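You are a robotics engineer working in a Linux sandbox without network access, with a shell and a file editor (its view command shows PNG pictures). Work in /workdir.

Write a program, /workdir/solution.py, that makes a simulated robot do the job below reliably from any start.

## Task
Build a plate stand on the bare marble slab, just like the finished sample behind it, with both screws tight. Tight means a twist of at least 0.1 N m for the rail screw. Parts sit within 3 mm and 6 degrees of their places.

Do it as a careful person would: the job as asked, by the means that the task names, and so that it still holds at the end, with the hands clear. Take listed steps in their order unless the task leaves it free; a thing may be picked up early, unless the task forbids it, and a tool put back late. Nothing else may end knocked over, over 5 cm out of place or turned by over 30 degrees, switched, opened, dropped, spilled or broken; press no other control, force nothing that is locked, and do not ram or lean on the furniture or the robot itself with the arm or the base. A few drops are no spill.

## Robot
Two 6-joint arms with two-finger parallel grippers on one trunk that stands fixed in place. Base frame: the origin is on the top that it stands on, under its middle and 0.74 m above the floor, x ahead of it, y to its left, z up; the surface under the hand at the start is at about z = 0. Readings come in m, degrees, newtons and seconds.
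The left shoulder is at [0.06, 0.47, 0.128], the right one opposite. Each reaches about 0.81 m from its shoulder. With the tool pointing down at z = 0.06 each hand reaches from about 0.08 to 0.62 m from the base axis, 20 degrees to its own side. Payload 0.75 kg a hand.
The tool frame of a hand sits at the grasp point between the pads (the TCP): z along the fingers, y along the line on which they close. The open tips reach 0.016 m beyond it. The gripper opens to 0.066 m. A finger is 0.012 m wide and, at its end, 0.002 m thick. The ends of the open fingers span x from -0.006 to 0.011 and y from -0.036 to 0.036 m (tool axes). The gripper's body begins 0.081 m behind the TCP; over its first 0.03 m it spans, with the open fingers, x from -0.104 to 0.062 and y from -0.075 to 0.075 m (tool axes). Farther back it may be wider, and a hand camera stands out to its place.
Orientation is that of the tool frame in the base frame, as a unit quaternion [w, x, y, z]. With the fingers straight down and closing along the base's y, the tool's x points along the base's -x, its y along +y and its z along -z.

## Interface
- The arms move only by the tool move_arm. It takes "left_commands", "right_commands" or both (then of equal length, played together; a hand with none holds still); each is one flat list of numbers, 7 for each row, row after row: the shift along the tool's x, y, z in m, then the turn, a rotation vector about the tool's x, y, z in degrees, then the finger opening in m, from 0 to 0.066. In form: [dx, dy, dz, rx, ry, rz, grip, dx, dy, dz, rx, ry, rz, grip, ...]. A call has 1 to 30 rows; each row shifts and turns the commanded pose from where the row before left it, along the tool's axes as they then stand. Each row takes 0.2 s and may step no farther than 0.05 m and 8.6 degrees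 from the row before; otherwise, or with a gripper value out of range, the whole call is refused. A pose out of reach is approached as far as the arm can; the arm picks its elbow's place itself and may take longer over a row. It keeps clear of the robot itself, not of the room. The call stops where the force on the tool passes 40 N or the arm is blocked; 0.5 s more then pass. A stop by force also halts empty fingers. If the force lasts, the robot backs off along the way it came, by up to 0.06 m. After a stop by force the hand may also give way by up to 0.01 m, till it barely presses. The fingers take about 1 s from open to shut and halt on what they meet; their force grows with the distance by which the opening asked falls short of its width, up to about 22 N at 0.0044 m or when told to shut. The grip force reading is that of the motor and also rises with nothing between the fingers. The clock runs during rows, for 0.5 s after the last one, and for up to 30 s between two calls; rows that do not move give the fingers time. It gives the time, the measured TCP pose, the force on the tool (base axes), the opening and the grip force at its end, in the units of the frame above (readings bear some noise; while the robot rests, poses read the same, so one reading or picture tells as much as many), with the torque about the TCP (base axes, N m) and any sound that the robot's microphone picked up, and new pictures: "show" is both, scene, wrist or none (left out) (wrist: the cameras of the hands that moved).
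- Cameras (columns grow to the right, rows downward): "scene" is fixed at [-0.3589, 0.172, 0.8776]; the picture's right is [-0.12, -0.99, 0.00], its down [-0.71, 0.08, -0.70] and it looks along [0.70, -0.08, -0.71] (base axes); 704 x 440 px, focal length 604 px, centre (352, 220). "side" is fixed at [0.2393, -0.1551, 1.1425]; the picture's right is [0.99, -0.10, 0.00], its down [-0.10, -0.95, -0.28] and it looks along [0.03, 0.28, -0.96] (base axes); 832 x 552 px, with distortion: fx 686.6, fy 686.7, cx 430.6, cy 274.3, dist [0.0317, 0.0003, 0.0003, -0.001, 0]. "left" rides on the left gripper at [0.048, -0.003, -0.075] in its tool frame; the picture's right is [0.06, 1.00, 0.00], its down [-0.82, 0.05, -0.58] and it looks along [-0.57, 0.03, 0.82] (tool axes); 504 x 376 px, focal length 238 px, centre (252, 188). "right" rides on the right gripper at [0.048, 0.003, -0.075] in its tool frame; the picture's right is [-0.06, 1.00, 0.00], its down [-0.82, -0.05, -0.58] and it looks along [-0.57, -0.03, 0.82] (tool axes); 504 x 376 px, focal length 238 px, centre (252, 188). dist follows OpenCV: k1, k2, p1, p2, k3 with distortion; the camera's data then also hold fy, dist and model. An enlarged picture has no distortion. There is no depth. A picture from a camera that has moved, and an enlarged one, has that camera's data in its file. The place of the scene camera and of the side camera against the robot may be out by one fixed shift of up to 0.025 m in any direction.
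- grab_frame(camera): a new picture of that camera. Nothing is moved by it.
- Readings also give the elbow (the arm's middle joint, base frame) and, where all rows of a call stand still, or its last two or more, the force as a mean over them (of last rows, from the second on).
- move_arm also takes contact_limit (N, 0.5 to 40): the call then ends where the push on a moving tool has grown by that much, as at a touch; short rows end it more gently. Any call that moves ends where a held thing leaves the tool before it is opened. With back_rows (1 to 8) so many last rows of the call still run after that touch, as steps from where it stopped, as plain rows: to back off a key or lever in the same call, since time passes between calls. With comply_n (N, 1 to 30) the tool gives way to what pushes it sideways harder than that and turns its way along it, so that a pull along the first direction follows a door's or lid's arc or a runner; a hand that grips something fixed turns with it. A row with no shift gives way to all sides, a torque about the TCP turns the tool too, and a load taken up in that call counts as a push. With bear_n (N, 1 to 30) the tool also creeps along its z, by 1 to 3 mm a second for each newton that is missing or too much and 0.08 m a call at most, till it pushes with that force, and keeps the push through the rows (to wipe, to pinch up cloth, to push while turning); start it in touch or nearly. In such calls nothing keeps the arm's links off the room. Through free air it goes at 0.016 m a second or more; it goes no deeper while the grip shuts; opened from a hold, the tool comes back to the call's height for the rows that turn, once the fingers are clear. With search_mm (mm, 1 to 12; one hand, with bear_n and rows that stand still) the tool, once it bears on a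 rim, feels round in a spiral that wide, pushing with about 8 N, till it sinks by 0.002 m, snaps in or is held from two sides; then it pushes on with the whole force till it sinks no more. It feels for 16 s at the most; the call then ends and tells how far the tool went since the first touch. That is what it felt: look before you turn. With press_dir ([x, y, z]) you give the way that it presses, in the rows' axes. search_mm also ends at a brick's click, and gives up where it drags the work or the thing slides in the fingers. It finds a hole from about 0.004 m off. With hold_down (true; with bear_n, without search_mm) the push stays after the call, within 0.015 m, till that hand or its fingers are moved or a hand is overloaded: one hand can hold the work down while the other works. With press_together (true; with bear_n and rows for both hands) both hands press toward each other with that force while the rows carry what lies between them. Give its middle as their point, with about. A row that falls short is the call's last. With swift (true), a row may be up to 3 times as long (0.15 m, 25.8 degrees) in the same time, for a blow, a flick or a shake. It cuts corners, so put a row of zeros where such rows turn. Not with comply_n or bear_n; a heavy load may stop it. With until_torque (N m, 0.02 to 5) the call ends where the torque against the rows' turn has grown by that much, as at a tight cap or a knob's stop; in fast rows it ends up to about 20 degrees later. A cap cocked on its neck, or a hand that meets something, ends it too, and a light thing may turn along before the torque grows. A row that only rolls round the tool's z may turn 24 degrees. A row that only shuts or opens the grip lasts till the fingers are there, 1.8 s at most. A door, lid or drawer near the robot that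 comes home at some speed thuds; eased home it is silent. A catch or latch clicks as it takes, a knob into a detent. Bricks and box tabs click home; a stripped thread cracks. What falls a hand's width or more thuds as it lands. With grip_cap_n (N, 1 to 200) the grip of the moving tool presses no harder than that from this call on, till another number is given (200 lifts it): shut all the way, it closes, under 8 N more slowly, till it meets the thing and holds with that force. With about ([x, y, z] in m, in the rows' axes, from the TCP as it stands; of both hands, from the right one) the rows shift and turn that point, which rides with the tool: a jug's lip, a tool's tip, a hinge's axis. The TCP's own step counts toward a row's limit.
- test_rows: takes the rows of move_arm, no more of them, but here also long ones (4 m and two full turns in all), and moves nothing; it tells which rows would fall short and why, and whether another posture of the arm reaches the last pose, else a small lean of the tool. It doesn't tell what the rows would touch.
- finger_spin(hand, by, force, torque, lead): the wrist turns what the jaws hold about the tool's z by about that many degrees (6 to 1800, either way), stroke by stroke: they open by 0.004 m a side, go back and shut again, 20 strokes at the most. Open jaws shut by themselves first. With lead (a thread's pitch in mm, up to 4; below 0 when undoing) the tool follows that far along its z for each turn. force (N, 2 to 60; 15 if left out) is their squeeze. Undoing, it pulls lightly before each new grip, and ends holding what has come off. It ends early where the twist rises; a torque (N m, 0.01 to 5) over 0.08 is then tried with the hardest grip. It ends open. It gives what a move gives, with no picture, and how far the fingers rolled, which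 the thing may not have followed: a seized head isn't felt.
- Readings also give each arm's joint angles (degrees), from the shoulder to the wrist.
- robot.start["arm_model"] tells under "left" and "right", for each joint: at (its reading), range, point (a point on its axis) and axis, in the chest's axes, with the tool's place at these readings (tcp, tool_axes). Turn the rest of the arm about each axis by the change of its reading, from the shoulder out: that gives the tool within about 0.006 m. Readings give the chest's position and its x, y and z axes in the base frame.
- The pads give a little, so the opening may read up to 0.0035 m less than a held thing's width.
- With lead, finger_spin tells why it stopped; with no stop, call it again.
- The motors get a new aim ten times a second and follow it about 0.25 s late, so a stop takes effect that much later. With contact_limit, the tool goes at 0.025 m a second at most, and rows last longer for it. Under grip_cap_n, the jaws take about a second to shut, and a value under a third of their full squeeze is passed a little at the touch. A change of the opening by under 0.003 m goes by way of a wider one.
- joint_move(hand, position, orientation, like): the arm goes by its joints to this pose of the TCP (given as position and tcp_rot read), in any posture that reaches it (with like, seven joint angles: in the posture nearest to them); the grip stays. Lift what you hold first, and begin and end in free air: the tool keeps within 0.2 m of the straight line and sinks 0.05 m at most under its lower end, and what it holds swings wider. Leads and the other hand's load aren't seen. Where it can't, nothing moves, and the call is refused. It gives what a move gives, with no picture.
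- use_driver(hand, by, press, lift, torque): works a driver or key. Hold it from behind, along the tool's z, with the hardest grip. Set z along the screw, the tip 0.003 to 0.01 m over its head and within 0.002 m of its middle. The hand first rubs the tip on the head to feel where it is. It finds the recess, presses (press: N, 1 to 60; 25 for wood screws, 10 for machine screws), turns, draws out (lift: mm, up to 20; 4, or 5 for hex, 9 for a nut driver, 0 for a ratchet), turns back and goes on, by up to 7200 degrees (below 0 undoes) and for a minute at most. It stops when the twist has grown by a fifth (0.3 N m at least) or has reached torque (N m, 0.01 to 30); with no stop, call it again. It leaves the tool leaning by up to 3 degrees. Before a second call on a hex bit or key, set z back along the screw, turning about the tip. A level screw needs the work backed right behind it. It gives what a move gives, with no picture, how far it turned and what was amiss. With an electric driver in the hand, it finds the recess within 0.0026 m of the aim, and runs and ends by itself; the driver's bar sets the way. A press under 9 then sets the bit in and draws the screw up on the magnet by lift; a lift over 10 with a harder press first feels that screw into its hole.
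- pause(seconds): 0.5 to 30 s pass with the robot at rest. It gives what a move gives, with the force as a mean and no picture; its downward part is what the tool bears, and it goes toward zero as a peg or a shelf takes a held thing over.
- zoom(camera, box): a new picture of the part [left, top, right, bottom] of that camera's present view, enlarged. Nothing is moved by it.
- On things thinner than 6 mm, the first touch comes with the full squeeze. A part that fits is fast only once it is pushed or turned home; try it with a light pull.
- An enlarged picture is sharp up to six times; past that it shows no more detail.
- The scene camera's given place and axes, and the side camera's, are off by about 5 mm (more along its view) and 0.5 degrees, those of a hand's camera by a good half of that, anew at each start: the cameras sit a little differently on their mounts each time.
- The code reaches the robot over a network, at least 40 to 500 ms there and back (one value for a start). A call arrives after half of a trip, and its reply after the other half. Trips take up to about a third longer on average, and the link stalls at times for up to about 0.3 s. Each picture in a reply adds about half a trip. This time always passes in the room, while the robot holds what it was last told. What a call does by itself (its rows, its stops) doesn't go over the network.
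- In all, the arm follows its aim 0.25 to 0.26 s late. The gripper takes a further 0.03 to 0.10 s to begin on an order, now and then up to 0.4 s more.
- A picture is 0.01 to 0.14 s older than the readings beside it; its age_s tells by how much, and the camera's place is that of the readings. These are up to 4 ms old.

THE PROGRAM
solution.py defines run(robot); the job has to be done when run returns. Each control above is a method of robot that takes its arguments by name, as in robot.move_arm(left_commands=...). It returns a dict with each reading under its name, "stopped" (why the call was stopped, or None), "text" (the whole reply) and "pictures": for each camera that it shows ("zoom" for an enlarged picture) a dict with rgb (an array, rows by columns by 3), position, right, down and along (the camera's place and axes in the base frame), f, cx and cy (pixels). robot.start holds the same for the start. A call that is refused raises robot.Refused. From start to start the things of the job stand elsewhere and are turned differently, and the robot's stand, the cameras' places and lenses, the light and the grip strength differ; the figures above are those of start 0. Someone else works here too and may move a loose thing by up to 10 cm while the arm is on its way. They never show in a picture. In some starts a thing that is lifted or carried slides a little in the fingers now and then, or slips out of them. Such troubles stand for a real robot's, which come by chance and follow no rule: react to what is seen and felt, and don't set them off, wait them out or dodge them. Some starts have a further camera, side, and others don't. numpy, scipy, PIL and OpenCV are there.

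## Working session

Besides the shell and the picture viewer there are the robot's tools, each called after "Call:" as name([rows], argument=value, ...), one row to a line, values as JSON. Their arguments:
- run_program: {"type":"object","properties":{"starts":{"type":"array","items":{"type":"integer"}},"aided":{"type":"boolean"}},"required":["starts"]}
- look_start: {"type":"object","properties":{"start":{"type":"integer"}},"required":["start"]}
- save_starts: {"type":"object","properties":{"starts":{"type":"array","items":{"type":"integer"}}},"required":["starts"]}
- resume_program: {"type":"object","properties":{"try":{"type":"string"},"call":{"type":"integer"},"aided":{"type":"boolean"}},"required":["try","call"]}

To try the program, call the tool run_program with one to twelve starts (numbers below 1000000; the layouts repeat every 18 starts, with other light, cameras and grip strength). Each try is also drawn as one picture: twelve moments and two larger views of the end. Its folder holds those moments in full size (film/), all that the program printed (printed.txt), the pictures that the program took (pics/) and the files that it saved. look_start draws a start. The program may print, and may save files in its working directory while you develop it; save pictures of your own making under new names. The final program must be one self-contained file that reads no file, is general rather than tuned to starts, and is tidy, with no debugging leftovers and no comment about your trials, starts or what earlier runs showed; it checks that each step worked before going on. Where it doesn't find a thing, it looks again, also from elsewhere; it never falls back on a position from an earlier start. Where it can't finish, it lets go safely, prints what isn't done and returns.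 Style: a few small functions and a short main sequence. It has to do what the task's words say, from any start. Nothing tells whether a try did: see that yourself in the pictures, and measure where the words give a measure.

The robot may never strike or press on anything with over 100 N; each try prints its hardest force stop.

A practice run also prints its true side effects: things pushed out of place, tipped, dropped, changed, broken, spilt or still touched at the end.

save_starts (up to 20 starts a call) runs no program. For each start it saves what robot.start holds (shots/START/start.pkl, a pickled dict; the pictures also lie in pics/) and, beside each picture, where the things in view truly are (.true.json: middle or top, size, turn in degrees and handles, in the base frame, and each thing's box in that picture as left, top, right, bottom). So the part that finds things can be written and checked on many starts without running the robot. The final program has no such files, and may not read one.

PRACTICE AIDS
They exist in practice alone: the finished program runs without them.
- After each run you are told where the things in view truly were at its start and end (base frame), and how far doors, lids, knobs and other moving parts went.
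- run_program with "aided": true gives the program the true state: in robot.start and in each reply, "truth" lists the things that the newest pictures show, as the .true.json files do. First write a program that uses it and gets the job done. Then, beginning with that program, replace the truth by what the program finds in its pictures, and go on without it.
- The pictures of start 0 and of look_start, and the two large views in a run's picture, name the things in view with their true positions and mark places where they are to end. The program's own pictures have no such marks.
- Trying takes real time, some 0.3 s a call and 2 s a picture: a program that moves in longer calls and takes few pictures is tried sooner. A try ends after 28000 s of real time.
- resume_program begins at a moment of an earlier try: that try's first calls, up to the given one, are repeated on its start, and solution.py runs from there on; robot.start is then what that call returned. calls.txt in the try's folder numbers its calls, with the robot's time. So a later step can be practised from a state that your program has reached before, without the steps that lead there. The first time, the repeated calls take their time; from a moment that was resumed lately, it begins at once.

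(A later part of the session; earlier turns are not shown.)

Call:
run_program(starts=[0,2,4,9,15,16,17,10,8,1], aided=true)

```text
start 0: the program ran to its end; ended at 1207 s after 766 calls; force stops 0; side effects: none; picture: runs/048_start0/film.png
truly, at the start (base frame, m): beech rail middle [0.41, 0.314, 0.01], turned 90.0 degrees; short peg middle [0.198, 0.403, 0.039], turned 104.0 degrees; short peg middle [0.207, 0.368, 0.039], turned 104.0 degrees; short peg middle [0.216, 0.333, 0.039], turned 104.0 degrees; short peg middle [0.224, 0.298, 0.039], turned 104.0 degrees; short peg middle [0.233, 0.264, 0.039], turned 104.0 degrees; beech rail middle [0.556, 0.374, 0.01], turned -83.0 degrees; long peg middle [0.245, 0.415, 0.059], turned 104.0 degrees; long peg middle [0.254, 0.38, 0.059], turned 104.0 degrees; long peg middle [0.262, 0.345, 0.059], turned 104.0 degrees; long peg middle [0.271, 0.31, 0.059], turned 104.0 degrees; long peg middle [0.28, 0.275, 0.059], turned 104.0 degrees; cutlery beaker middle [0.487, 0.129, 0.043], turned -62.0 degrees; rail screw middle [0.243, 0.225, 0.022], turned 104.0 degrees; rail screw middle [0.289, 0.236, 0.022], turned 104.0 degrees; filter bowl middle [0.36, -0.428, 0.08], turned -90.0 degrees
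truly, at the end (base frame, m): beech rail middle [0.308, 0.03, 0.028], turned 90.0 degrees; short peg middle [0.308, -0.046, 0.056], turned 75.0 degrees; short peg middle [0.308, -0.008, 0.056], turned 92.0 degrees; short peg middle [0.308, 0.03, 0.056], turned 91.0 degrees; short peg middle [0.308, 0.068, 0.055], turned 91.0 degrees; short peg middle [0.308, 0.106, 0.055], turned 75.0 degrees; beech rail middle [0.393, 0.03, 0.028], turned -90.0 degrees; long peg middle [0.392, -0.046, 0.076], turned 60.0 degrees; long peg middle [0.393, -0.008, 0.076], turned 91.0 degrees; long peg middle [0.393, 0.03, 0.076], turned 90.0 degrees; long peg middle [0.393, 0.068, 0.075], turned 91.0 degrees; long peg middle [0.393, 0.106, 0.075], turned 74.0 degrees; cutlery beaker middle [0.35, -0.121, 0.061], turned -77.0 degrees; rail screw middle [0.308, 0.135, 0.026], turned 23.0 degrees; rail screw middle [0.392, 0.135, 0.026], turned -116.0 degrees; filter bowl middle [0.36, -0.428, 0.08], turned -90.0 degrees
That did not work: the fingers met something beside the peg
b1 r2 r1 s1 w8 s1 w8 + + T + T !510 p3 p1 p1 p1 p2 p1 p7 p1 p1 p1 | 766 calls 1982 s

start 2: the program ran to its end; ended at 1793 s after 987 calls; force stops 0; side effects: none; picture: runs/048_start2/film.png
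truly, at the start (base frame, m): beech rail middle [0.082, 0.241, 0.01], turned -112.0 degrees; short peg middle [0.299, 0.454, 0.039], turned 87.0 degrees; short peg middle [0.298, 0.418, 0.039], turned 87.0 degrees; short peg middle [0.296, 0.382, 0.039], turned 87.0 degrees; short peg middle [0.294, 0.346, 0.039], turned 87.0 degrees; short peg middle [0.292, 0.31, 0.039], turned 87.0 degrees; beech rail middle [0.464, 0.287, 0.01], turned -106.0 degrees; long peg middle [0.347, 0.451, 0.059], turned 87.0 degrees; long peg middle [0.345, 0.416, 0.059], turned 87.0 degrees; long peg middle [0.344, 0.38, 0.059], turned 87.0 degrees; long peg middle [0.342, 0.344, 0.059], turned 87.0 degrees; long peg middle [0.34, 0.308, 0.059], turned 87.0 degrees; cutlery beaker middle [0.491, 0.096, 0.043], turned 83.0 degrees; rail screw middle [0.29, 0.27, 0.022], turned 87.0 degrees; rail screw middle [0.338, 0.268, 0.022], turned 87.0 degrees; filter bowl middle [0.36, -0.428, 0.08], turned -90.0 degrees
truly, at the end (base frame, m): beech rail middle [0.39, 0.033, 0.028], turned -89.0 degrees; short peg middle [0.306, -0.044, 0.056], turned 106.0 degrees; short peg middle [0.306, -0.006, 0.056], turned 93.0 degrees; short peg middle [0.305, 0.032, 0.056], turned 93.0 degrees; short peg middle [0.305, 0.07, 0.055], turned 90.0 degrees; short peg middle [0.305, 0.108, 0.055], turned 45.0 degrees; beech rail middle [0.306, 0.032, 0.028], turned -90.0 degrees; long peg middle [0.391, -0.043, 0.076], turned 127.0 degrees; long peg middle [0.391, -0.005, 0.076], turned 91.0 degrees; long peg middle [0.39, 0.033, 0.076], turned 76.0 degrees; long peg middle [0.389, 0.071, 0.075], turned 91.0 degrees; long peg middle [0.389, 0.109, 0.075], turned 46.0 degrees; cutlery beaker middle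 [0.349, -0.118, 0.061], turned 70.0 degrees; rail screw middle [0.304, 0.136, 0.026], turned 11.0 degrees; rail screw middle [0.388, 0.137, 0.026], turned -123.0 degrees; filter bowl middle [0.36, -0.428, 0.08], turned -90.0 degrees
That did not work: the tip of the screwdriver is not seen
b1 r2 r1 s1 w8 s1 w8 + + !506 + + T + T p2 p2 p1 p2 p1 p2 p4 p2 p1 p1 | 987 calls 3303 s

start 4: the program ran to its end; ended at 1410 s after 773 calls; force stops 0; side effects: none; picture: runs/048_start4/film.png
truly, at the start (base frame, m): beech rail middle [0.39, 0.305, 0.01], turned -90.0 degrees; short peg middle [0.283, 0.45, 0.039], turned 91.0 degrees; short peg middle [0.283, 0.414, 0.039], turned 91.0 degrees; short peg middle [0.284, 0.378, 0.039], turned 91.0 degrees; short peg middle [0.285, 0.342, 0.039], turned 91.0 degrees; short peg middle [0.286, 0.306, 0.039], turned 91.0 degrees; beech rail middle [0.515, 0.365, 0.01], turned 116.0 degrees; long peg middle [0.331, 0.452, 0.059], turned 91.0 degrees; long peg middle [0.331, 0.416, 0.059], turned 91.0 degrees; long peg middle [0.332, 0.38, 0.059], turned 91.0 degrees; long peg middle [0.333, 0.344, 0.059], turned 91.0 degrees; long peg middle [0.334, 0.308, 0.059], turned 91.0 degrees; cutlery beaker middle [0.491, 0.203, 0.043], turned 139.0 degrees; rail screw middle [0.287, 0.266, 0.022], turned 91.0 degrees; rail screw middle [0.335, 0.268, 0.022], turned 91.0 degrees; bare marble slab middle [0.35, 0.0, 0.016], turned -90.0 degrees
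truly, at the end (base frame, m): beech rail middle [0.308, 0.03, 0.028], turned 90.0 degrees; short peg middle [0.308, -0.047, 0.056], turned 107.0 degrees; short peg middle [0.308, -0.008, 0.056], turned 89.0 degrees; short peg middle [0.308, 0.03, 0.056], turned 92.0 degrees; short peg middle [0.308, 0.068, 0.056], turned 94.0 degrees; short peg middle [0.308, 0.105, 0.055], turned 60.0 degrees; beech rail middle [0.391, 0.03, 0.028], turned 90.0 degrees; long peg middle [0.392, -0.046, 0.076], turned 131.0 degrees; long peg middle [0.392, -0.008, 0.076], turned 97.0 degrees; long peg middle [0.391, 0.03, 0.076], turned 76.0 degrees; long peg middle [0.391, 0.068, 0.076], turned 76.0 degrees; long peg middle [0.391, 0.106, 0.075], turned 46.0 degrees; cutlery beaker middle [0.35, -0.121, 0.061], turned 108.0 degrees; rail screw middle [0.308, 0.134, 0.026], turned 22.0 degrees; rail screw middle [0.392, 0.134, 0.026], turned -110.0 degrees; filter bowl middle [0.36, -0.428, 0.08], turned -90.0 degrees
b1 r2 r7 s1 w8 s1 w8 + T + T p4 p1 p1 p2 p1 p7 p1 p7 p10 p2 | 773 calls 2295 s

start 9: the program ran to its end; ended at 1189 s after 760 calls; force stops 0; side effects: none; picture: runs/048_start9/film.png
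truly, at the start (base frame, m): beech rail middle [0.312, 0.397, 0.01], turned -97.0 degrees; short peg middle [0.075, 0.361, 0.039], turned 91.0 degrees; short peg middle [0.075, 0.325, 0.039], turned 91.0 degrees; short peg middle [0.075, 0.289, 0.039], turned 91.0 degrees; short peg middle [0.076, 0.253, 0.039], turned 91.0 degrees; short peg middle [0.076, 0.217, 0.039], turned 91.0 degrees; beech rail middle [0.402, 0.431, 0.01], turned -92.0 degrees; long peg middle [0.123, 0.361, 0.059], turned 91.0 degrees; long peg middle [0.123, 0.325, 0.059], turned 91.0 degrees; long peg middle [0.123, 0.289, 0.059], turned 91.0 degrees; long peg middle [0.124, 0.253, 0.059], turned 91.0 degrees; long peg middle [0.124, 0.217, 0.059], turned 91.0 degrees; cutlery beaker middle [0.389, 0.232, 0.043], turned -122.0 degrees; rail screw middle [0.077, 0.177, 0.022], turned 91.0 degrees; rail screw middle [0.125, 0.177, 0.022], turned 91.0 degrees; filter bowl middle [0.26, -0.482, 0.08], turned 13.0 degrees
truly, at the end (base frame, m): beech rail middle [0.207, 0.08, 0.028], turned -90.0 degrees; short peg middle [0.075, 0.365, 0.039], turned 91.0 degrees; short peg middle [0.075, 0.329, 0.039], turned 91.0 degrees; short peg middle [0.075, 0.293, 0.039], turned 91.0 degrees; short peg middle [0.076, 0.257, 0.039], turned 91.0 degrees; short peg middle [0.076, 0.221, 0.039], turned 91.0 degrees; beech rail middle [0.292, 0.08, 0.028], turned -90.0 degrees; long peg middle [0.292, 0.004, 0.076], turned 105.0 degrees; long peg middle [0.292, 0.043, 0.076], turned 91.0 degrees; long peg middle [0.292, 0.08, 0.076], turned 104.0 degrees; long peg middle [0.292, 0.118, 0.075], turned 105.0 degrees; long peg middle [0.292, 0.157, 0.075], turned 91.0 degrees; cutlery beaker middle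 [0.25, -0.071, 0.061], turned -166.0 degrees; rail screw middle [0.207, 0.184, 0.026], turned 71.0 degrees; rail screw middle [0.291, 0.185, 0.026], turned -92.0 degrees; filter bowl middle [0.26, -0.482, 0.08], turned 13.0 degrees
That did not work: a pose is out of reach
That did not work: a pose is out of reach
That did not work: a pose is out of reach
That did not work: a pose is out of reach
That did not work: a pose is out of reach
That did not work: a pose is out of reach
Stopped (giving up). Not done: placing a peg, placing a peg, placing a peg, placing a peg, placing a peg
b1 r2 r1 s1 w8 s1 w8 + T + T p1 p3 p1 p1 p1 !575 !611 !647 !683 !719 !755 | 760 calls 1874 s

start 15: the program ran to its end; ended at 462 s after 289 calls; force stops 0; side effects: none; picture: runs/048_start15/film.png
truly, at the start (base frame, m): beech rail middle [0.144, 0.225, 0.01], turned 58.0 degrees; short peg middle [0.306, 0.435, 0.039], turned 88.0 degrees; short peg middle [0.305, 0.399, 0.039], turned 88.0 degrees; short peg middle [0.304, 0.363, 0.039], turned 88.0 degrees; short peg middle [0.303, 0.327, 0.039], turned 88.0 degrees; short peg middle [0.302, 0.291, 0.039], turned 88.0 degrees; beech rail middle [0.536, 0.348, 0.01], turned 68.0 degrees; long peg middle [0.354, 0.433, 0.059], turned 88.0 degrees; long peg middle [0.353, 0.397, 0.059], turned 88.0 degrees; long peg middle [0.352, 0.361, 0.059], turned 88.0 degrees; long peg middle [0.351, 0.325, 0.059], turned 88.0 degrees; long peg middle [0.35, 0.289, 0.059], turned 88.0 degrees; cutlery beaker middle [0.509, 0.159, 0.043], turned 107.0 degrees; rail screw middle [0.301, 0.251, 0.022], turned 88.0 degrees; rail screw middle [0.349, 0.249, 0.022], turned 88.0 degrees; filter bowl middle [0.36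, -0.428, 0.08], turned -90.0 degrees
truly, at the end (base frame, m): beech rail middle [0.143, 0.225, 0.01], turned 58.0 degrees; short peg middle [0.306, 0.435, 0.039], turned 88.0 degrees; short peg middle [0.305, 0.399, 0.039], turned 88.0 degrees; short peg middle [0.304, 0.363, 0.039], turned 88.0 degrees; short peg middle [0.303, 0.327, 0.039], turned 88.0 degrees; short peg middle [0.302, 0.291, 0.039], turned 88.0 degrees; beech rail middle [0.393, 0.03, 0.028], turned -90.0 degrees; long peg middle [0.354, 0.433, 0.059], turned 88.0 degrees; long peg middle [0.353, 0.397, 0.059], turned 88.0 degrees; long peg middle [0.352, 0.361, 0.059], turned 88.0 degrees; long peg middle [0.351, 0.325, 0.059], turned 88.0 degrees; long peg middle [0.35, 0.289, 0.059], turned 88.0 degrees; cutlery beaker middle [0.351, -0.122, 0.061], turned 90.0 degrees; rail screw middle [0.301, 0.251, 0.022], turned 88.0 degrees; rail screw middle [0.349, 0.249, 0.022], turned 88.0 degrees; filter bowl middle [0.36, -0.428, 0.08], turned -90.0 degrees
That did not work: the beaker is not where it was
That did not work: the rail does not go into its place
That did not work: a pose is out of reach
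That did not work: a pose is out of reach
That did not work: a pose is out of reach
That did not work: a pose is out of reach
That did not work: a pose is out of reach
Stopped (giving up). Not done: placing a rail, placing a screw, placing a screw, placing a peg, placing a peg, placing a peg, placing a peg, placing a peg, placing a peg, placing a peg, placing a peg, placing a peg, placing a peg, tightening a screw, tightening a screw
!31 b2 r2 !203 !246 !254 !262 !270 !278 | 289 calls 795 s

start 16: the program ran to its end; ended at 1216 s after 748 calls; force stops 0; side effects: none; picture: runs/048_start16/film.png
truly, at the start (base frame, m): beech rail middle [0.434, 0.301, 0.01], turned -83.0 degrees; short peg middle [0.289, 0.382, 0.039], turned 87.0 degrees; short peg middle [0.287, 0.346, 0.039], turned 87.0 degrees; short peg middle [0.285, 0.31, 0.039], turned 87.0 degrees; short peg middle [0.283, 0.274, 0.039], turned 87.0 degrees; short peg middle [0.281, 0.238, 0.039], turned 87.0 degrees; beech rail middle [0.498, 0.327, 0.01], turned -95.0 degrees; long peg middle [0.337, 0.38, 0.059], turned 87.0 degrees; long peg middle [0.335, 0.344, 0.059], turned 87.0 degrees; long peg middle [0.333, 0.308, 0.059], turned 87.0 degrees; long peg middle [0.331, 0.272, 0.059], turned 87.0 degrees; long peg middle [0.329, 0.236, 0.059], turned 87.0 degrees; cutlery beaker middle [0.161, 0.162, 0.043], turned -171.0 degrees; rail screw middle [0.279, 0.199, 0.022], turned 87.0 degrees; rail screw middle [0.327, 0.196, 0.022], turned 87.0 degrees; bare marble slab middle [0.35, 0.0, 0.016], turned -90.0 degrees
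truly, at the end (base frame, m): beech rail middle [0.389, 0.032, 0.028], turned -89.0 degrees; short peg middle [0.306, -0.045, 0.056], turned 105.0 degrees; short peg middle [0.306, -0.008, 0.056], turned 91.0 degrees; short peg middle [0.305, 0.03, 0.056], turned 93.0 degrees; short peg middle [0.305, 0.068, 0.056], turned 94.0 degrees; short peg middle [0.304, 0.106, 0.055], turned 67.0 degrees; beech rail middle [0.305, 0.03, 0.028], turned -89.0 degrees; long peg middle [0.391, -0.045, 0.076], turned 126.0 degrees; long peg middle [0.39, -0.006, 0.076], turned 91.0 degrees; long peg middle [0.39, 0.031, 0.076], turned 90.0 degrees; long peg middle [0.389, 0.07, 0.075], turned 90.0 degrees; long peg middle [0.388, 0.107, 0.075], turned 60.0 degrees; cutlery beaker middle [0.349, -0.119, 0.061], turned -170.0 degrees; rail screw middle [0.303, 0.135, 0.026], turned 27.0 degrees; rail screw middle [0.387, 0.136, 0.026], turned -115.0 degrees; filter bowl middle [0.36, -0.428, 0.08], turned -90.0 degrees
That did not work: the screwdriver slipped out
That did not work: stopped in row 1 (left hand): the held thing left the tool; the commanded pose is now the measured one
That did not work: the screwdriver slipped out
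That did not work: stopped in row 1 (left hand): the held thing left the tool; the commanded pose is now the measured one
b2 r5 r2 s1 w8 s1 w8 !342 !343 !359 !360 + T + T p2 p1 p1 p1 p1 p1 p3 p2 p5 p2 | 748 calls 1965 s

start 17: the program ran to its end; ended at 1490 s after 847 calls; force stops 0; side effects: none; picture: runs/048_start17/film.png
truly, at the start (base frame, m): beech rail middle [0.226, 0.381, 0.01], turned -100.0 degrees; short peg middle [0.301, 0.448, 0.039], turned 91.0 degrees; short peg middle [0.301, 0.412, 0.039], turned 91.0 degrees; short peg middle [0.302, 0.376, 0.039], turned 91.0 degrees; short peg middle [0.302, 0.34, 0.039], turned 91.0 degrees; short peg middle [0.303, 0.304, 0.039], turned 91.0 degrees; beech rail middle [0.498, 0.278, 0.01], turned -56.0 degrees; long peg middle [0.349, 0.449, 0.059], turned 91.0 degrees; long peg middle [0.349, 0.413, 0.059], turned 91.0 degrees; long peg middle [0.35, 0.377, 0.059], turned 91.0 degrees; long peg middle [0.35, 0.341, 0.059], turned 91.0 degrees; long peg middle [0.351, 0.305, 0.059], turned 91.0 degrees; cutlery beaker middle [0.491, 0.129, 0.043], turned -168.0 degrees; rail screw middle [0.304, 0.264, 0.022], turned 91.0 degrees; rail screw middle [0.352, 0.265, 0.022], turned 91.0 degrees; bare marble slab middle [0.35, 0.0, 0.016], turned -90.0 degrees
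truly, at the end (base frame, m): beech rail middle [0.307, 0.03, 0.028], turned -90.0 degrees; short peg middle [0.308, -0.047, 0.056], turned 106.0 degrees; short peg middle [0.307, -0.008, 0.056], turned 93.0 degrees; short peg middle [0.307, 0.03, 0.056], turned 106.0 degrees; short peg middle [0.307, 0.068, 0.056], turned 106.0 degrees; short peg middle [0.306, 0.106, 0.055], turned 83.0 degrees; beech rail middle [0.391, 0.03, 0.028], turned -90.0 degrees; long peg middle [0.392, -0.046, 0.076], turned 112.0 degrees; long peg middle [0.392, -0.008, 0.076], turned 94.0 degrees; long peg middle [0.392, 0.03, 0.076], turned 91.0 degrees; long peg middle [0.391, 0.068, 0.076], turned 92.0 degrees; long peg middle [0.391, 0.106, 0.075], turned 48.0 degrees; cutlery beaker middle [0.35, -0.122, 0.061], turned 178.0 degrees; rail screw middle [0.307, 0.134, 0.026], turned 24.0 degrees; rail screw middle [0.391, 0.134, 0.026], turned -115.0 degrees; filter bowl middle [0.36, -0.428, 0.08], turned -90.0 degrees
b1 r1 r5 s1 w8 s1 w8 + T + T p5 p10 p2 p5 p7 p7 p7 p4 p4 p8 | 847 calls 2502 s

start 10: the program ran to its end; ended at 1243 s after 673 calls; force stops 0; side effects: none; picture: runs/048_start10/film.png
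truly, at the start (base frame, m): beech rail middle [0.163, 0.13, 0.01], turned -60.0 degrees; short peg middle [0.271, 0.4, 0.039], turned 90.0 degrees; short peg middle [0.271, 0.364, 0.039], turned 90.0 degrees; short peg middle [0.271, 0.328, 0.039], turned 90.0 degrees; short peg middle [0.271, 0.292, 0.039], turned 90.0 degrees; short peg middle [0.271, 0.256, 0.039], turned 90.0 degrees; beech rail middle [0.531, 0.31, 0.01], turned -92.0 degrees; long peg middle [0.319, 0.4, 0.059], turned 90.0 degrees; long peg middle [0.319, 0.364, 0.059], turned 90.0 degrees; long peg middle [0.319, 0.328, 0.059], turned 90.0 degrees; long peg middle [0.319, 0.292, 0.059], turned 90.0 degrees; long peg middle [0.319, 0.256, 0.059], turned 90.0 degrees; cutlery beaker middle [0.414, 0.271, 0.043], turned 158.0 degrees; rail screw middle [0.271, 0.216, 0.022], turned 90.0 degrees; rail screw middle [0.319, 0.216, 0.022], turned 90.0 degrees; filter bowl middle [0.36, -0.428, 0.08], turned -90.0 degrees
truly, at the end (base frame, m): beech rail middle [0.307, 0.03, 0.028], turned -90.0 degrees; short peg middle [0.307, -0.046, 0.056], turned 107.0 degrees; short peg middle [0.307, -0.008, 0.056], turned 92.0 degrees; short peg middle [0.307, 0.03, 0.056], turned 92.0 degrees; short peg middle [0.307, 0.068, 0.056], turned 91.0 degrees; short peg middle [0.307, 0.106, 0.055], turned 76.0 degrees; beech rail middle [0.391, 0.03, 0.028], turned -89.0 degrees; long peg middle [0.392, -0.046, 0.076], turned 127.0 degrees; long peg middle [0.392, -0.008, 0.076], turned 92.0 degrees; long peg middle [0.391, 0.03, 0.076], turned 93.0 degrees; long peg middle [0.391, 0.068, 0.076], turned 91.0 degrees; long peg middle [0.39, 0.106, 0.075], turned 61.0 degrees; cutlery beaker middle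 [0.351, -0.121, 0.061], turned -158.0 degrees; rail screw middle [0.307, 0.134, 0.026], turned 24.0 degrees; rail screw middle [0.391, 0.134, 0.026], turned -113.0 degrees; filter bowl middle [0.36, -0.428, 0.08], turned -90.0 degrees
b1 r4 r1 s1 w8 s1 w8 + T + T p1 p3 p1 p1 p1 p5 p2 p1 p1 p1 | 673 calls 1918 s

start 8: the program ran to its end; ended at 179 s after 100 calls; force stops 0; side effects: none; picture: runs/048_start8/film.png
truly, at the start (base frame, m): beech rail middle [0.374, 0.387, 0.01], turned 94.0 degrees; short peg middle [0.268, 0.4, 0.039], turned 57.0 degrees; short peg middle [0.249, 0.369, 0.039], turned 57.0 degrees; short peg middle [0.229, 0.339, 0.039], turned 57.0 degrees; short peg middle [0.21, 0.309, 0.039], turned 57.0 degrees; short peg middle [0.19, 0.279, 0.039], turned 57.0 degrees; beech rail middle [0.543, 0.38, 0.01], turned -71.0 degrees; long peg middle [0.309, 0.373, 0.059], turned 57.0 degrees; long peg middle [0.289, 0.343, 0.059], turned 57.0 degrees; long peg middle [0.27, 0.313, 0.059], turned 57.0 degrees; long peg middle [0.25, 0.283, 0.059], turned 57.0 degrees; long peg middle [0.23, 0.253, 0.059], turned 57.0 degrees; cutlery beaker middle [0.43, 0.216, 0.043], turned 29.0 degrees; rail screw middle [0.168, 0.245, 0.022], turned 57.0 degrees; rail screw middle [0.209, 0.219, 0.022], turned 57.0 degrees; filter bowl middle [0.36, -0.428, 0.08], turned -90.0 degrees
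truly, at the end (base frame, m): beech rail middle [0.374, 0.387, 0.01], turned 94.0 degrees; short peg middle [0.268, 0.4, 0.039], turned 57.0 degrees; short peg middle [0.249, 0.369, 0.039], turned 57.0 degrees; short peg middle [0.229, 0.339, 0.039], turned 57.0 degrees; short peg middle [0.21, 0.309, 0.039], turned 57.0 degrees; short peg middle [0.19, 0.279, 0.039], turned 57.0 degrees; beech rail middle [0.543, 0.38, 0.01], turned -71.0 degrees; long peg middle [0.309, 0.373, 0.059], turned 57.0 degrees; long peg middle [0.289, 0.343, 0.059], turned 57.0 degrees; long peg middle [0.27, 0.313, 0.059], turned 57.0 degrees; long peg middle [0.25, 0.283, 0.059], turned 57.0 degrees; long peg middle [0.23, 0.253, 0.059], turned 57.0 degrees; cutlery beaker middle [0.428, 0.219, 0.043], turned 28.0 degrees; rail screw middle [0.168, 0.245, 0.022], turned 57.0 degrees; rail screw middle [0.209, 0.219, 0.022], turned 57.0 degrees; filter bowl middle [0.36, -0.428, 0.08], turned -90.0 degrees
That did not work: the beaker is not seen in the fingers
That did not work: the beaker is not seen in the fingers
That did not work: the beaker is not seen in the fingers
That did not work: the beaker is not seen in the fingers
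That did not work: the beaker is not seen in the fingers
That did not work: the beaker is not seen in the fingers
Stopped (giving up). Not done: placing a beaker, placing a rail, placing a rail, placing a screw, placing a screw, placing a peg, placing a peg, placing a peg, placing a peg, placing a peg, placing a peg, placing a peg, placing a peg, placing a peg, placing a peg, tightening a screw, tightening a screw
!42 !53 !63 !69 !79 !89 | 100 calls 286 s

start 1: the program ran to its end; ended at 1207 s after 722 calls; force stops 0; side effects: none; picture: runs/048_start1/film.png
truly, at the start (base frame, m): beech rail middle [0.41, 0.288, 0.01], turned -79.0 degrees; short peg middle [0.29, 0.451, 0.039], turned 79.0 degrees; short peg middle [0.283, 0.416, 0.039], turned 79.0 degrees; short peg middle [0.276, 0.381, 0.039], turned 79.0 degrees; short peg middle [0.269, 0.346, 0.039], turned 79.0 degrees; short peg middle [0.262, 0.31, 0.039], turned 79.0 degrees; beech rail middle [0.561, 0.346, 0.01], turned -100.0 degrees; long peg middle [0.337, 0.442, 0.059], turned 79.0 degrees; long peg middle [0.33, 0.407, 0.059], turned 79.0 degrees; long peg middle [0.323, 0.371, 0.059], turned 79.0 degrees; long peg middle [0.316, 0.336, 0.059], turned 79.0 degrees; long peg middle [0.309, 0.301, 0.059], turned 79.0 degrees; cutlery beaker middle [0.512, 0.102, 0.043], turned -29.0 degrees; rail screw middle [0.254, 0.271, 0.022], turned 79.0 degrees; rail screw middle [0.301, 0.262, 0.022], turned 79.0 degrees; bare marble slab middle [0.35, 0.0, 0.016], turned -90.0 degrees
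truly, at the end (base frame, m): beech rail middle [0.308, 0.03, 0.028], turned -90.0 degrees; short peg middle [0.308, -0.046, 0.056], turned -48.0 degrees; short peg middle [0.308, -0.007, 0.056], turned -45.0 degrees; short peg middle [0.308, 0.03, 0.056], turned 91.0 degrees; short peg middle [0.308, 0.068, 0.055], turned 105.0 degrees; short peg middle [0.308, 0.106, 0.055], turned 61.0 degrees; beech rail middle [0.392, 0.03, 0.028], turned 90.0 degrees; long peg middle [0.392, -0.046, 0.076], turned 115.0 degrees; long peg middle [0.392, -0.008, 0.076], turned 94.0 degrees; long peg middle [0.392, 0.03, 0.076], turned 92.0 degrees; long peg middle [0.393, 0.068, 0.076], turned 92.0 degrees; long peg middle [0.392, 0.106, 0.075], turned 60.0 degrees; cutlery beaker middle [0.349, -0.121, 0.061], turned -44.0 degrees; rail screw middle [0.308, 0.134, 0.026], turned 16.0 degrees; rail screw middle [0.392, 0.134, 0.026], turned -108.0 degrees; filter bowl middle [0.36, -0.428, 0.08], turned -90.0 degrees
b1 r1 r2 s1 w8 s1 w8 + T + T p2 p4 p1 p5 p1 p4 p1 p2 p1 p1 | 722 calls 1900 s
```

```bash
cd /workdir; cut -c1-190 runs/048_start8/trace.txt | head -30; echo; awk '$1>=535 && $1<=615' runs/048_start9/trace.txt | cut -c1-190 | head -40; echo; awk '$1>=90' runs/048_start15/trace.txt | cut -c1-190 | awk 'NR<45 || NR>100' | head -90
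```

```text
19 calibrated [0.  0.  0.  2.9 2.7 2.7] [333.3  -7.1   0.    0.    0.   -0.9] misfit 0.79 n 9
27 survey beaker [416.9 208.7  -0. ] rail [533.6 370.6  18.3] rail [363.2 380.5   3.2] block [237.7 321.6 -33.7]
27 === mount beaker 0
28    grip [0] spin 60 q [ 38.1   9.8 119.9 -13.2  19.   19.4]
31    refit beaker 102 0.65 [ 0.4 -0.8  0.8 -0.  -0.  -0. ]
33    refit beaker 101 0.66 [ 0.6  0.6  0.8  0.2 -0.2  0. ]
38    holding op 48.4 32.0
42    refit slab 39 0.80 [-0.2 -0.1  0.  -0.  -0.   0. ]
42    in hand False 31 0.27 [-0.  0.  0.  0.  0. -0.] [30.4  0.  41.6] true [ 350. -122.] z[ 40. 127.] tilt 1 yaw -3.0
42 TROUBLE in insert : the beaker is not seen in the fingers
45 === mount beaker 0
48    refit slab 38 0.86 [-0.4  0.3  0.4 -0.1 -0.1 -0. ]
48    in hand True 34 0.32 [ 0.4 -1.6  0.9 -4.5 -0.2 -0. ] [28.5  0.4 41.7] true [ 351. -121.] z[ 43. 130.] tilt 2 yaw -2.0
50      to [ 0. -0.  3.] at [ 0.9 -1.2  5.4] F [-4.3, 8.3, 3.6] op 48.4
51      to [ 0.  0. -1.] at [ 0.9 -1.2  5.4] F [2.6, -4.2, 10.6] op 48.4
51    lower False 5.4
53    refit slab 42 0.78 [ 0.7  0.   0.1  0.  -0.1  0. ]
53    in hand False 28 0.26 [-0.  0.  0. -0.  0. -0.] [28.5  0.4 41.7] true [ 351. -123.] z[ 34. 120.] tilt 2 yaw -3.0
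53 TROUBLE in insert : the beaker is not seen in the fingers
56 === mount beaker 0
59    refit slab 39 0.81 [-0.8  0.1  0.1 -0.1 -0.  -0. ]
59    in hand True 33 0.29 [ 0.1  2.2 -0.5  4.6 -0.  -0. ] [30.7  0.5 41.1] true [ 351. -123.] z[ 43. 130.] tilt 2 yaw -3.0
61      to [-0.  0.  3.] at [ 1.1 -1.3  9.3] F [1.1, -5.9, 8.2] op 48.4
61    lower False 9.3
63    refit slab 38 0.76 [ 0.1  0.1  0.5 -0.1 -0.  -0. ]
63    in hand False 25 0.25 [ 0. -0.  0. -0.  0. -0.] [30.7  0.5 41.1] true [ 350. -122.] z[ 38. 123.] tilt 1 yaw -3.0
63 TROUBLE in insert : the beaker is not seen in the fingers
66 === mount beaker 0
69    refit slab 38 0.79 [-0.2 -0.1  0.4 -0.1 -0.1  0. ]
69    in hand False 29 0.28 [ 0. -0.  0. -0.  0. -0.] [30.7  0.5 41.1] true [ 351. -120.] z[ 42. 128.] tilt 1 yaw -3.0

535    refit rail 42 0.89 [ 0.   0.   0.1  0.  -0.  -0. ]
535    in hand True 48 0.86 [ 0.1 -0.2 -0.  -0.5 -0.1 -0. ] [21.4  0.1 86.5] true [292. 154.] z[ 61. 166.] tilt 1 yaw 90.0
537      to [ 0.  0. 10.] at [ 0.3 -0.4 10.2] F [1.5, -2.1, 3.8] op 8.7
538      to [0.  0.  4.5] at [ 0.4 -0.7  3.1] F [0.9, -1.0, 3.6] op 8.7
539      to [-0.  0. -1.] at [ 0.6 -0.6  0.4] F [0.6, -0.1, 8.0] op 8.7
539    lower True 0.4
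543    refit rail 63 0.88 [-0.3 -0.2  0.2  0.  -0.  -0. ]
543    sight peg 52 0.75 [-0.2  0.9  1.6 -0.1  0.2 -0. ] true [292. 157.] z[ 23. 128.] tilt 0 yaw 91.0
543 === mount peg 10
544    ! test_rows left hand would fall short: row 10, 11, 12 (row 10: the arm would meet the robot's body; short by 0.005 m and 0.0 degrees; no clear posture reaches the last pose from here
545    ! test_rows left hand would fall short: row 11, 12 (row 11: the arm would meet the robot's body; short by 0.024 m and 0.0 degrees; no clear posture reaches the last pose from here) F 
546    ! test_rows left hand would fall short: row 11, 12 (row 11: the arm would meet the robot's body; short by 0.025 m and 0.0 degrees; no clear posture reaches the last pose from here) F 
547    ! test_rows left hand would fall short: row 10, 11, 12 (row 10: the arm would meet the robot's body; short by 0.005 m and 0.0 degrees; no clear posture reaches the last pose from here
548    ! test_rows left hand would fall short: row 9, 10, 11, 12 (row 9: the arm would meet the robot's body; short by 0.009 m and 0.0 degrees; no clear posture reaches the last pose from he
549    ! test_rows left hand would fall short: row 9, 10, 11 (row 9: the arm would meet the robot's body; short by 0.007 m and 0.0 degrees; no clear posture reaches the last pose from here) 
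550    ! test_rows left hand would fall short: row 10, 11 (row 10: the arm would meet the robot's body; short by 0.024 m and 0.0 degrees; no clear posture reaches the last pose from here) F 
551    ! test_rows left hand would fall short: row 10, 11 (row 10: the arm would meet the robot's body; short by 0.022 m and 0.0 degrees; no clear posture reaches the last pose from here) F 
552    ! test_rows left hand would fall short: row 8, 10, 11 (row 8: the arm would meet the robot's body; short by 0.005 m and 1.0 degrees; no clear posture reaches the last pose from here) 
553    ! test_rows left hand would fall short: row 11, 12 (row 11: the arm would meet the robot's body; short by 0.025 m and 0.0 degrees; no clear posture reaches the last pose from here) F 
554    ! test_rows left hand would fall short: row 12, 13, 14 (row 12: the arm would meet the robot's body; short by 0.009 m and 1.0 degrees; no clear posture reaches the last pose from here
555    ! test_rows left hand would fall short: row 11, 13, 14 (row 11: the arm would meet the robot's body; short by 0.005 m and 1.0 degrees; no clear posture reaches the last pose from here
556    ! test_rows left hand would fall short: row 10, 11 (row 10: the arm would meet the robot's body; short by 0.024 m and 0.0 degrees; no clear posture reaches the last pose from here) F 
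557    ! test_rows left hand would fall short: row 13, 14 (row 13: the arm would meet the robot's body; short by 0.024 m and 0.0 degrees; no clear posture reaches the last pose from here) F 
558    ! test_rows left hand would fall short: row 9, 10, 11 (row 9: the arm would meet the robot's body; short by 0.01 m and 2.0 degrees; no clear posture reaches the last pose from here) F
559    ! test_rows left hand would fall short: row 13, 14, 15 (row 13: the arm would meet the robot's body; short by 0.023 m and 0.0 degrees; no clear posture reaches the last pose from here
560    ! test_rows left hand would fall short: row 13, 14, 15 (row 13: the arm would meet the robot's body; short by 0.026 m and 1.0 degrees; no clear posture reaches the last pose from here
561    ! test_rows left hand would fall short: row 14, 15, 16 (row 14: the arm would meet the robot's body; short by 0.025 m and 1.0 degrees; no clear posture reaches the last pose from here
562    ! test_rows left hand would fall short: row 13, 14, 15 (row 13: the arm would meet the robot's body; short by 0.025 m and 1.0 degrees; no clear posture reaches the last pose from here
563    ! test_rows left hand would fall short: row 13, 14, 15 (row 13: the arm would meet the robot's body; short by 0.026 m and 0.0 degrees; no clear posture reaches the last pose from here
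564    ! test_rows left hand would fall short: row 14, 15, 16 (row 14: the arm would meet the robot's body; short by 0.025 m and 1.0 degrees; no clear posture reaches the last pose from here
565    ! test_rows left hand would fall short: row 14, 15, 16 (row 14: the arm would meet the robot's body; short by 0.024 m and 0.0 degrees; no clear posture reaches the last pose from here
566    ! test_rows left hand would fall short: row 11, 12, 13 (row 11: the arm would meet the robot's body; short by 0.024 m and 0.0 degrees; no clear posture reaches the last pose from here
567    ! test_rows left hand would fall short: row 14, 15, 16 (row 14: the arm would meet the robot's body; short by 0.023 m and 0.0 degrees; no clear posture reaches the last pose from here
568    ! test_rows left hand would fall short: row 11, 12, 13 (row 11: the arm would meet the robot's body; short by 0.024 m and 0.0 degrees; no clear posture reaches the last pose from here
569    ! test_rows left hand would fall short: row 11, 12, 13, 14 (row 11: the arm would meet the robot's body; short by 0.021 m and 11.0 degrees; no clear posture reaches the last pose from
570    ! test_rows left hand would fall short: row 12, 13, 14 (row 12: the arm would meet the robot's body; short by 0.024 m and 0.0 degrees; no clear posture reaches the last pose from here
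571    ! test_rows left hand would fall short: row 12, 13, 14, 15 (row 12: the arm would meet the robot's body; short by 0.009 m and 5.0 degrees; no clear posture reaches the last pose from 
572    ! test_rows left hand would fall short: row 13, 14, 15 (row 13: the arm would meet the robot's body; short by 0.027 m and 0.0 degrees; no clear posture reaches the last pose from here
573    ! test_rows left hand would fall short: row 13, 14, 15 (row 13: the arm would meet the robot's body; short by 0.026 m and 0.0 degrees; no clear posture reaches the last pose from here
574    ! test_rows left hand would fall short: row 12, 13, 14 (row 12: the arm would meet the robot's body; short by 0.025 m and 1.0 degrees; no clear posture reaches the last pose from here

90    refit slab 37 0.86 [-0.1 -0.   0.1  0.   0.  -0.1]
90    in hand True 133 0.90 [-0.1  0.2  0.3  0.1 -0.   0.2] [ 7.9 -0.1 20.7] true [391.  28.] z[54. 74.] tilt 0 yaw -90.0
92      to [0. 0. 9.] at [ 0.1 -0.1 11.1] F [1.4, -1.3, 3.2] op 21.5
93    in hand True 122 0.82 [ 0.  -0.4 -0.2 -1.6 -0.  -0.1] [ 7.6 -0.  21. ] true [392.  30.] z[24. 52.] tilt 2 yaw -90.0
93    lower False 13.6
95    refit slab 29 0.78 [ 0.   0.1  0.1  0.   0.  -0.1]
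95    in hand True 127 0.85 [-0.   0.2  0.1  1.2  0.   0.3] [ 7.7 -0.1 20.9] true [392.  30.] z[42. 63.] tilt 0 yaw -90.0
97      to [0. 0. 9.] at [-0.1  0.6  8.6] F [2.7, -1.4, 3.2] op 21.5
98    in hand True 131 0.88 [ 0.   0.   0.1 -0.1 -0.   0. ] [ 7.8 -0.1 20.8] true [392.  30.] z[25. 46.] tilt 0 yaw -90.0
99      to [ 0. -0.  4.] at [-0.2 -0.   3.8] F [-2.7, 3.9, -0.1] op 21.5
100      to [ 0. -0. -1.] at [0.6 0.1 0.8] F [-3.5, 4.3, 5.6] op 21.5
100    lower True 0.8
106    refit slab 173 0.90 [ 0.4 -0.1  0.4 -0.  -0.   0.1]
106    sight rail 188 0.80 [ 0.7 -0.2  0.2  0.   0.5 -0.4] true [393.  30.] z[18. 38.] tilt 0 yaw -90.0
106 === mount rail 2
107    grip [0] spin 180 q [ 64.5  -5.7 141.3  16.2  39.  -69.6]
110    refit rail 107 0.63 [ 0.4 -1.6 -0.1 -0.  -0.  -0.2]
112    refit rail 55 0.27 [ 0.3 -0.1 -0.6 -0.1 -0.   0.2]
117    holding op 21.4 33.3
121    refit slab 72 0.88 [-0.1  0.4  0.1 -0.  -0.  -0. ]
124    refit slab 17 0.94 [ 0.1  0.1 -0.   0.  -0.   0. ]
124    in hand True 113 0.76 [-0.   0.2 -0.1  0.3  0.  -0.3] [ 7.8 -0.  21.5] true [308.  -8.] z[50. 72.] tilt 0 yaw 90.0
126      to [0. 0. 9.] at [ 0.3 -0.5 10.5] F [-0.1, -0.8, 4.5] op 21.4
127    in hand True 108 0.72 [-0.  -0.5 -0.2 -2.3 -0.   0.1] [ 7.3 -0.  21.9] true [308.  -9.] z[24. 54.] tilt 3 yaw 90.0
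127    lower False 14.2
129    refit slab 16 0.94 [ 0.  -0.2  0.1 -0.   0.   0.1]
129    in hand True 111 0.74 [-0.  -0.1 -0.  -0.3 -0.   0.1] [ 7.2 -0.  21.9] true [308.  -8.] z[39. 69.] tilt 3 yaw 90.0
131      to [-0.  0.  9.] at [ 1.1 -0.9 11.3] F [0.2, -1.1, 3.9] op 21.4
132    in hand True 116 0.78 [ 0.  -0.4 -0.1 -1.9 -0.   0. ] [ 6.9 -0.  22.1] true [309.  -9.] z[25. 54.] tilt 2 yaw 90.0
132    lower False 14.3
134    refit slab 17 1.00 [-0.1  0.1 -0.   0.  -0.   0.2]
134    in hand True 108 0.72 [-0.  -0.1 -0.  -0.7 -0.   0.1] [ 6.7 -0.  22.2] true [308.  -8.] z[40. 71.] tilt 3 yaw 90.0
136      to [ 0.  -0.4  9. ] at [ 1.2 -0.5 11. ] F [1.0, -0.8, 3.5] op 21.4
137    in hand True 110 0.73 [ 0.  -0.3 -0.1 -1.9 -0.  -0. ] [ 6.4 -0.  22.3] true [309.  -9.] z[25. 54.] tilt 2 yaw 90.0
137    lower False 14.2
139    refit slab 13 0.72 [-0.   0.1 -0.1  0.  -0.   0.1]
139    in hand True 117 0.78 [-0.  -0.1 -0.  -0.3 -0.   0.1] [ 6.3 -0.  22.4] true [309. -10.] z[40. 69.] tilt 2 yaw 90.0
141      to [0.3 0.4 9. ] at [ 1.5 -0.7 10.3] F [1.1, -0.9, 3.9] op 21.4
142    in hand True 114 0.76 [ 0.  -0.5 -0.2 -2.5  0.  -0.1] [ 5.8 -0.  22.6] true [310.  -9.] z[24. 54.] tilt 3 yaw 90.0
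142    lower False 14.2
144    refit slab 14 0.88 [-0.  -0.   0.  -0.  -0.   0.1]
144    in hand True 111 0.74 [-0.  -0.   0.  -0.4  0.   0.1] [ 5.8 -0.  22.6] true [309.  -9.] z[38. 71.] tilt 3 yaw 90.0
146      to [-0.7 -0.1  9. ] at [-0.6 -1.2 10.9] F [0.2, -1.1, 3.9] op 21.4
147    in hand True 117 0.78 [ 0.  -0.4 -0.2 -2.1 -0.  -0.1] [ 5.4 -0.  22.8] true [307.  -9.] z[25. 54.] tilt 2 yaw 90.0
203 TROUBLE in insert : the rail does not go into its place
206 === mount rail 2
208    refit slab 66 0.94 [ 0.5 -0.6  0.2 -0.  -0.   0.1]
211    refit slab 38 0.90 [-0.1  0.4 -0.1 -0.  -0.  -0.1]
211    in hand True 113 0.84 [ 0.   0.  -0.1 -0.  -0.  -0. ] [ 0.8  0.1 23.6] true [308.  -9.] z[52. 73.] tilt 0 yaw 90.0
213      to [ 0. -0.  9.] at [ 1.  -2.3 15.4] F [5.2, -11.2, 8.3] op 21.4
214    in hand True 113 0.84 [-0.   0.   0.1  0.1  0.   0. ] [ 0.8  0.  23.5] true [309. -10.] z[31. 54.] tilt 1 yaw 90.0
214    lower False 15.3
216    refit slab 35 0.90 [-0.1 -0.1  0.1  0.   0.   0. ]
216    in hand True 111 0.82 [ 0.  0. -0. -0.  0. -0.] [ 0.8  0.  23.6] true [309.  -9.] z[41. 62.] tilt 0 yaw 90.0
218      to [-0.  0.  9.] at [ 0.2 -1.9 15.3] F [7.8, -13.3, 0.5] op 21.4
219    in hand True 114 0.84 [-0.  -0.   0.   0.1  0.   0. ] [ 0.8  0.  23.5] true [308. -10.] z[32. 54.] tilt 1 yaw 90.0
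219    lower False 15.3
221    refit slab 37 0.90 [-0.1  0.1  0.  -0.  -0.  -0. ]
221    in hand True 113 0.84 [-0.  0. -0. -0.  0. -0.] [ 0.8  0.  23.5] true [308. -10.] z[46. 68.] tilt 1 yaw 90.0
223      to [ 0.  -0.4  9. ] at [-0.6 -2.2 14.1] F [-7.0, 14.1, 3.7] op 21.4
224    in hand True 106 0.79 [-0.  -0.   0.  -0.1  0.   0. ] [ 0.8  0.  23.5] true [308. -10.] z[30. 53.] tilt 1 yaw 90.0
224    lower False 14.2
226    refit slab 35 0.88 [-0.3 -0.1  0.2 -0.1 -0.  -0.1]
226    in hand True 106 0.79 [ 0.  -0.  -0.1 -0.1  0.  -0. ] [ 0.8  0.  23.6] true [307. -10.] z[42. 64.] tilt 1 yaw 90.0
228      to [0.3 0.4 9. ] at [-0.  -0.3 13.2] F [-7.1, 14.9, 2.0] op 21.4
229    in hand True 108 0.82 [ 0.  -0.1  0.  -0.5 -0.   0.1] [ 0.7  0.  23.5] true [307.  -8.] z[29. 53.] tilt 1 yaw 90.0
229    lower False 14.1
231    refit slab 39 0.95 [ 0.6  0.3 -0.2  0.   0.   0.2]
231    in hand True 112 0.85 [ 0. -0.  0.  0. -0. -0.] [ 0.7  0.  23.5] true [307.  -9.] z[46. 71.] tilt 1 yaw 90.0
233      to [-0.7 -0.1  9. ] at [-1.3 -0.8 14.6] F [2.4, -4.5, 7.0] op 21.4
234    in hand True 109 0.83 [-0.  -0.  -0.  -0.2  0.   0. ] [ 0.6  0.  23.5] true [307.  -9.] z[29. 53.] tilt 1 yaw 90.0
234    lower False 14.5
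236    refit slab 38 0.95 [ 0.1 -0.2 -0.2  0.   0.   0. ]
236    in hand True 108 0.82 [ 0.  -0.  -0.  -0.1  0.   0. ] [ 0.6  0.  23.5] true [307.  -9.] z[44. 67.] tilt 1 yaw 90.0
238      to [ 0.7 -0.4  9. ] at [ 1.4 -3.6 17.7] F [0.0, -2.0, 8.2] op 21.4
239    in hand True 105 0.80 [-0.   0.   0.1  0.1 -0.   0. ] [ 0.6  0.  23.5] true [310. -11.] z[32. 56.] tilt 1 yaw 90.0
239    lower False 17.6
241    refit slab 41 1.00 [ 0.   0.1 -0.1  0.   0.  -0. ]
241    in hand True 110 0.84 [-0.  -0.  -0.  -0.1  0.  -0. ] [ 0.6  0.  23.5] true [310. -12.] z[49. 73.] tilt 1 yaw 90.0
243      to [-0.2  0.9  9. ] at [-2.2 -0.7 11.3] F [3.7, -8.2, 4.5] op 21.4
244    in hand True 111 0.90 [-0.  -0.3 -0.1 -1.8  0.  -0. ] [ 0.3  0.  23.5] true [307.  -8.] z[25. 54.] tilt 2 yaw 90.0
244    lower False 14.4
246    refit slab 38 0.90 [ 0.  -0.1 -0.1  0.   0.  -0. ]
246    in hand True 108 0.88 [ 0. -0. -0. -0. -0.  0.] [ 0.3  0.  23.5] true [306.  -9.] z[39. 68.] tilt 2 yaw 90.0
246 TROUBLE in follow : a pose is out of reach
249 === mount rail 2
252    refit slab 64 0.91 [-0.  -0.5  0.3 -0.  -0.   0.1]
254 TROUBLE in follow : a pose is out of reach
257 === mount rail 2
260    refit slab 60 0.85 [ 0.1  0.2  0.2 -0.  -0.   0. ]
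```

```bash
cd /workdir; awk '$1>=574 && $1<=580' runs/048_start9/trace.txt | cut -c1-330; grep -n "grip \[" runs/048_start9/trace.txt | tail -8; grep -l "mount peg 14" runs/*start9/trace.txt; head -12 runs/048_start15/trace.txt | cut -c1-200; python3 tmp/show.py 048_start8 3 0.9 42:inspect 48:inspect 53:inspect 048_start15/110 112 124:inspect
```

```text
574    ! test_rows left hand would fall short: row 12, 13, 14 (row 12: the arm would meet the robot's body; short by 0.025 m and 1.0 degrees; no clear posture reaches the last pose from here) F None
575    ! test_rows left hand would fall short: row 10, 11, 12, 13, 14, 15 (row 10: the arm would meet the robot's body; short by 0.009 m and 1.0 degrees; no clear posture reaches the last pose from here) F None
575 TROUBLE in choose_grip : a pose is out of reach
579 === mount peg 10
580    ! test_rows left hand would fall short: row 12, 13 (row 12: the arm would meet the robot's body; short by 0.025 m and 0.0 degrees; no clear posture reaches the last pose from here) F None
50:116    grip [0] spin 150 q [ 75.   -0.7 127.7  -0.   52.9 136.5]
83:211    grip [0] spin 0 q [ 84.8  -0.5 127.2   0.1  53.4  -3.6]
117:311    grip [1] spin 0 q [ 35.1  21.3 110.2  49.3  30.3 -81.2]
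187:434    grip [1] spin 15 q [ 49.7 -52.5 155.1   5.2  66.5 -25.2]
200:454    grip [1] spin 0 q [ 55.6 -42.9 151.4   7.4  61.8 -35.9]
221:483    grip [1] spin 0 q [ 62.5 -34.5 147.1   6.4  56.9 -29.4]
234:503    grip [1] spin 0 q [ 67.3 -26.9 142.4   5.4  53.6 -24.1]
247:524    grip [1] spin 15 q [ 73.3 -20.2 137.3   0.   51.   -0.1]
19 calibrated [ 0.  -0.2 -0.1  1.  -0.1 -5.2] [348.7  -2.7   0.    0.    0.   -0.3] misfit 0.67 n 9
27 survey beaker [509.1 154.6   0. ] rail [536.5 344.8 158. ] rail [143.  222.2 148. ] block [328.2 358.5  -1.8]
27 === mount beaker 0
28    grip [0] spin 60 q [36.2 26.3 93.4 -6.9 28.6 11.4]
31 TROUBLE in refit : the beaker is not where it was
35 === mount beaker 0
45 survey beaker [485.4  89.2   0. ]
46    grip [0] spin 45 q [41.1 30.  87.1  4.  31.1 -6.7]
49    refit beaker 101 0.65 [-0.4  1.2  0.4  0.   0.  -0. ]
51    refit beaker 115 0.74 [-0.  -0.1  0.6 -0.  -0.1 -0. ]
56    holding op 48.4 32.6
60    refit slab 41 0.76 [-0.2  0.2 -0.3  0.  -0.   0. ]
```

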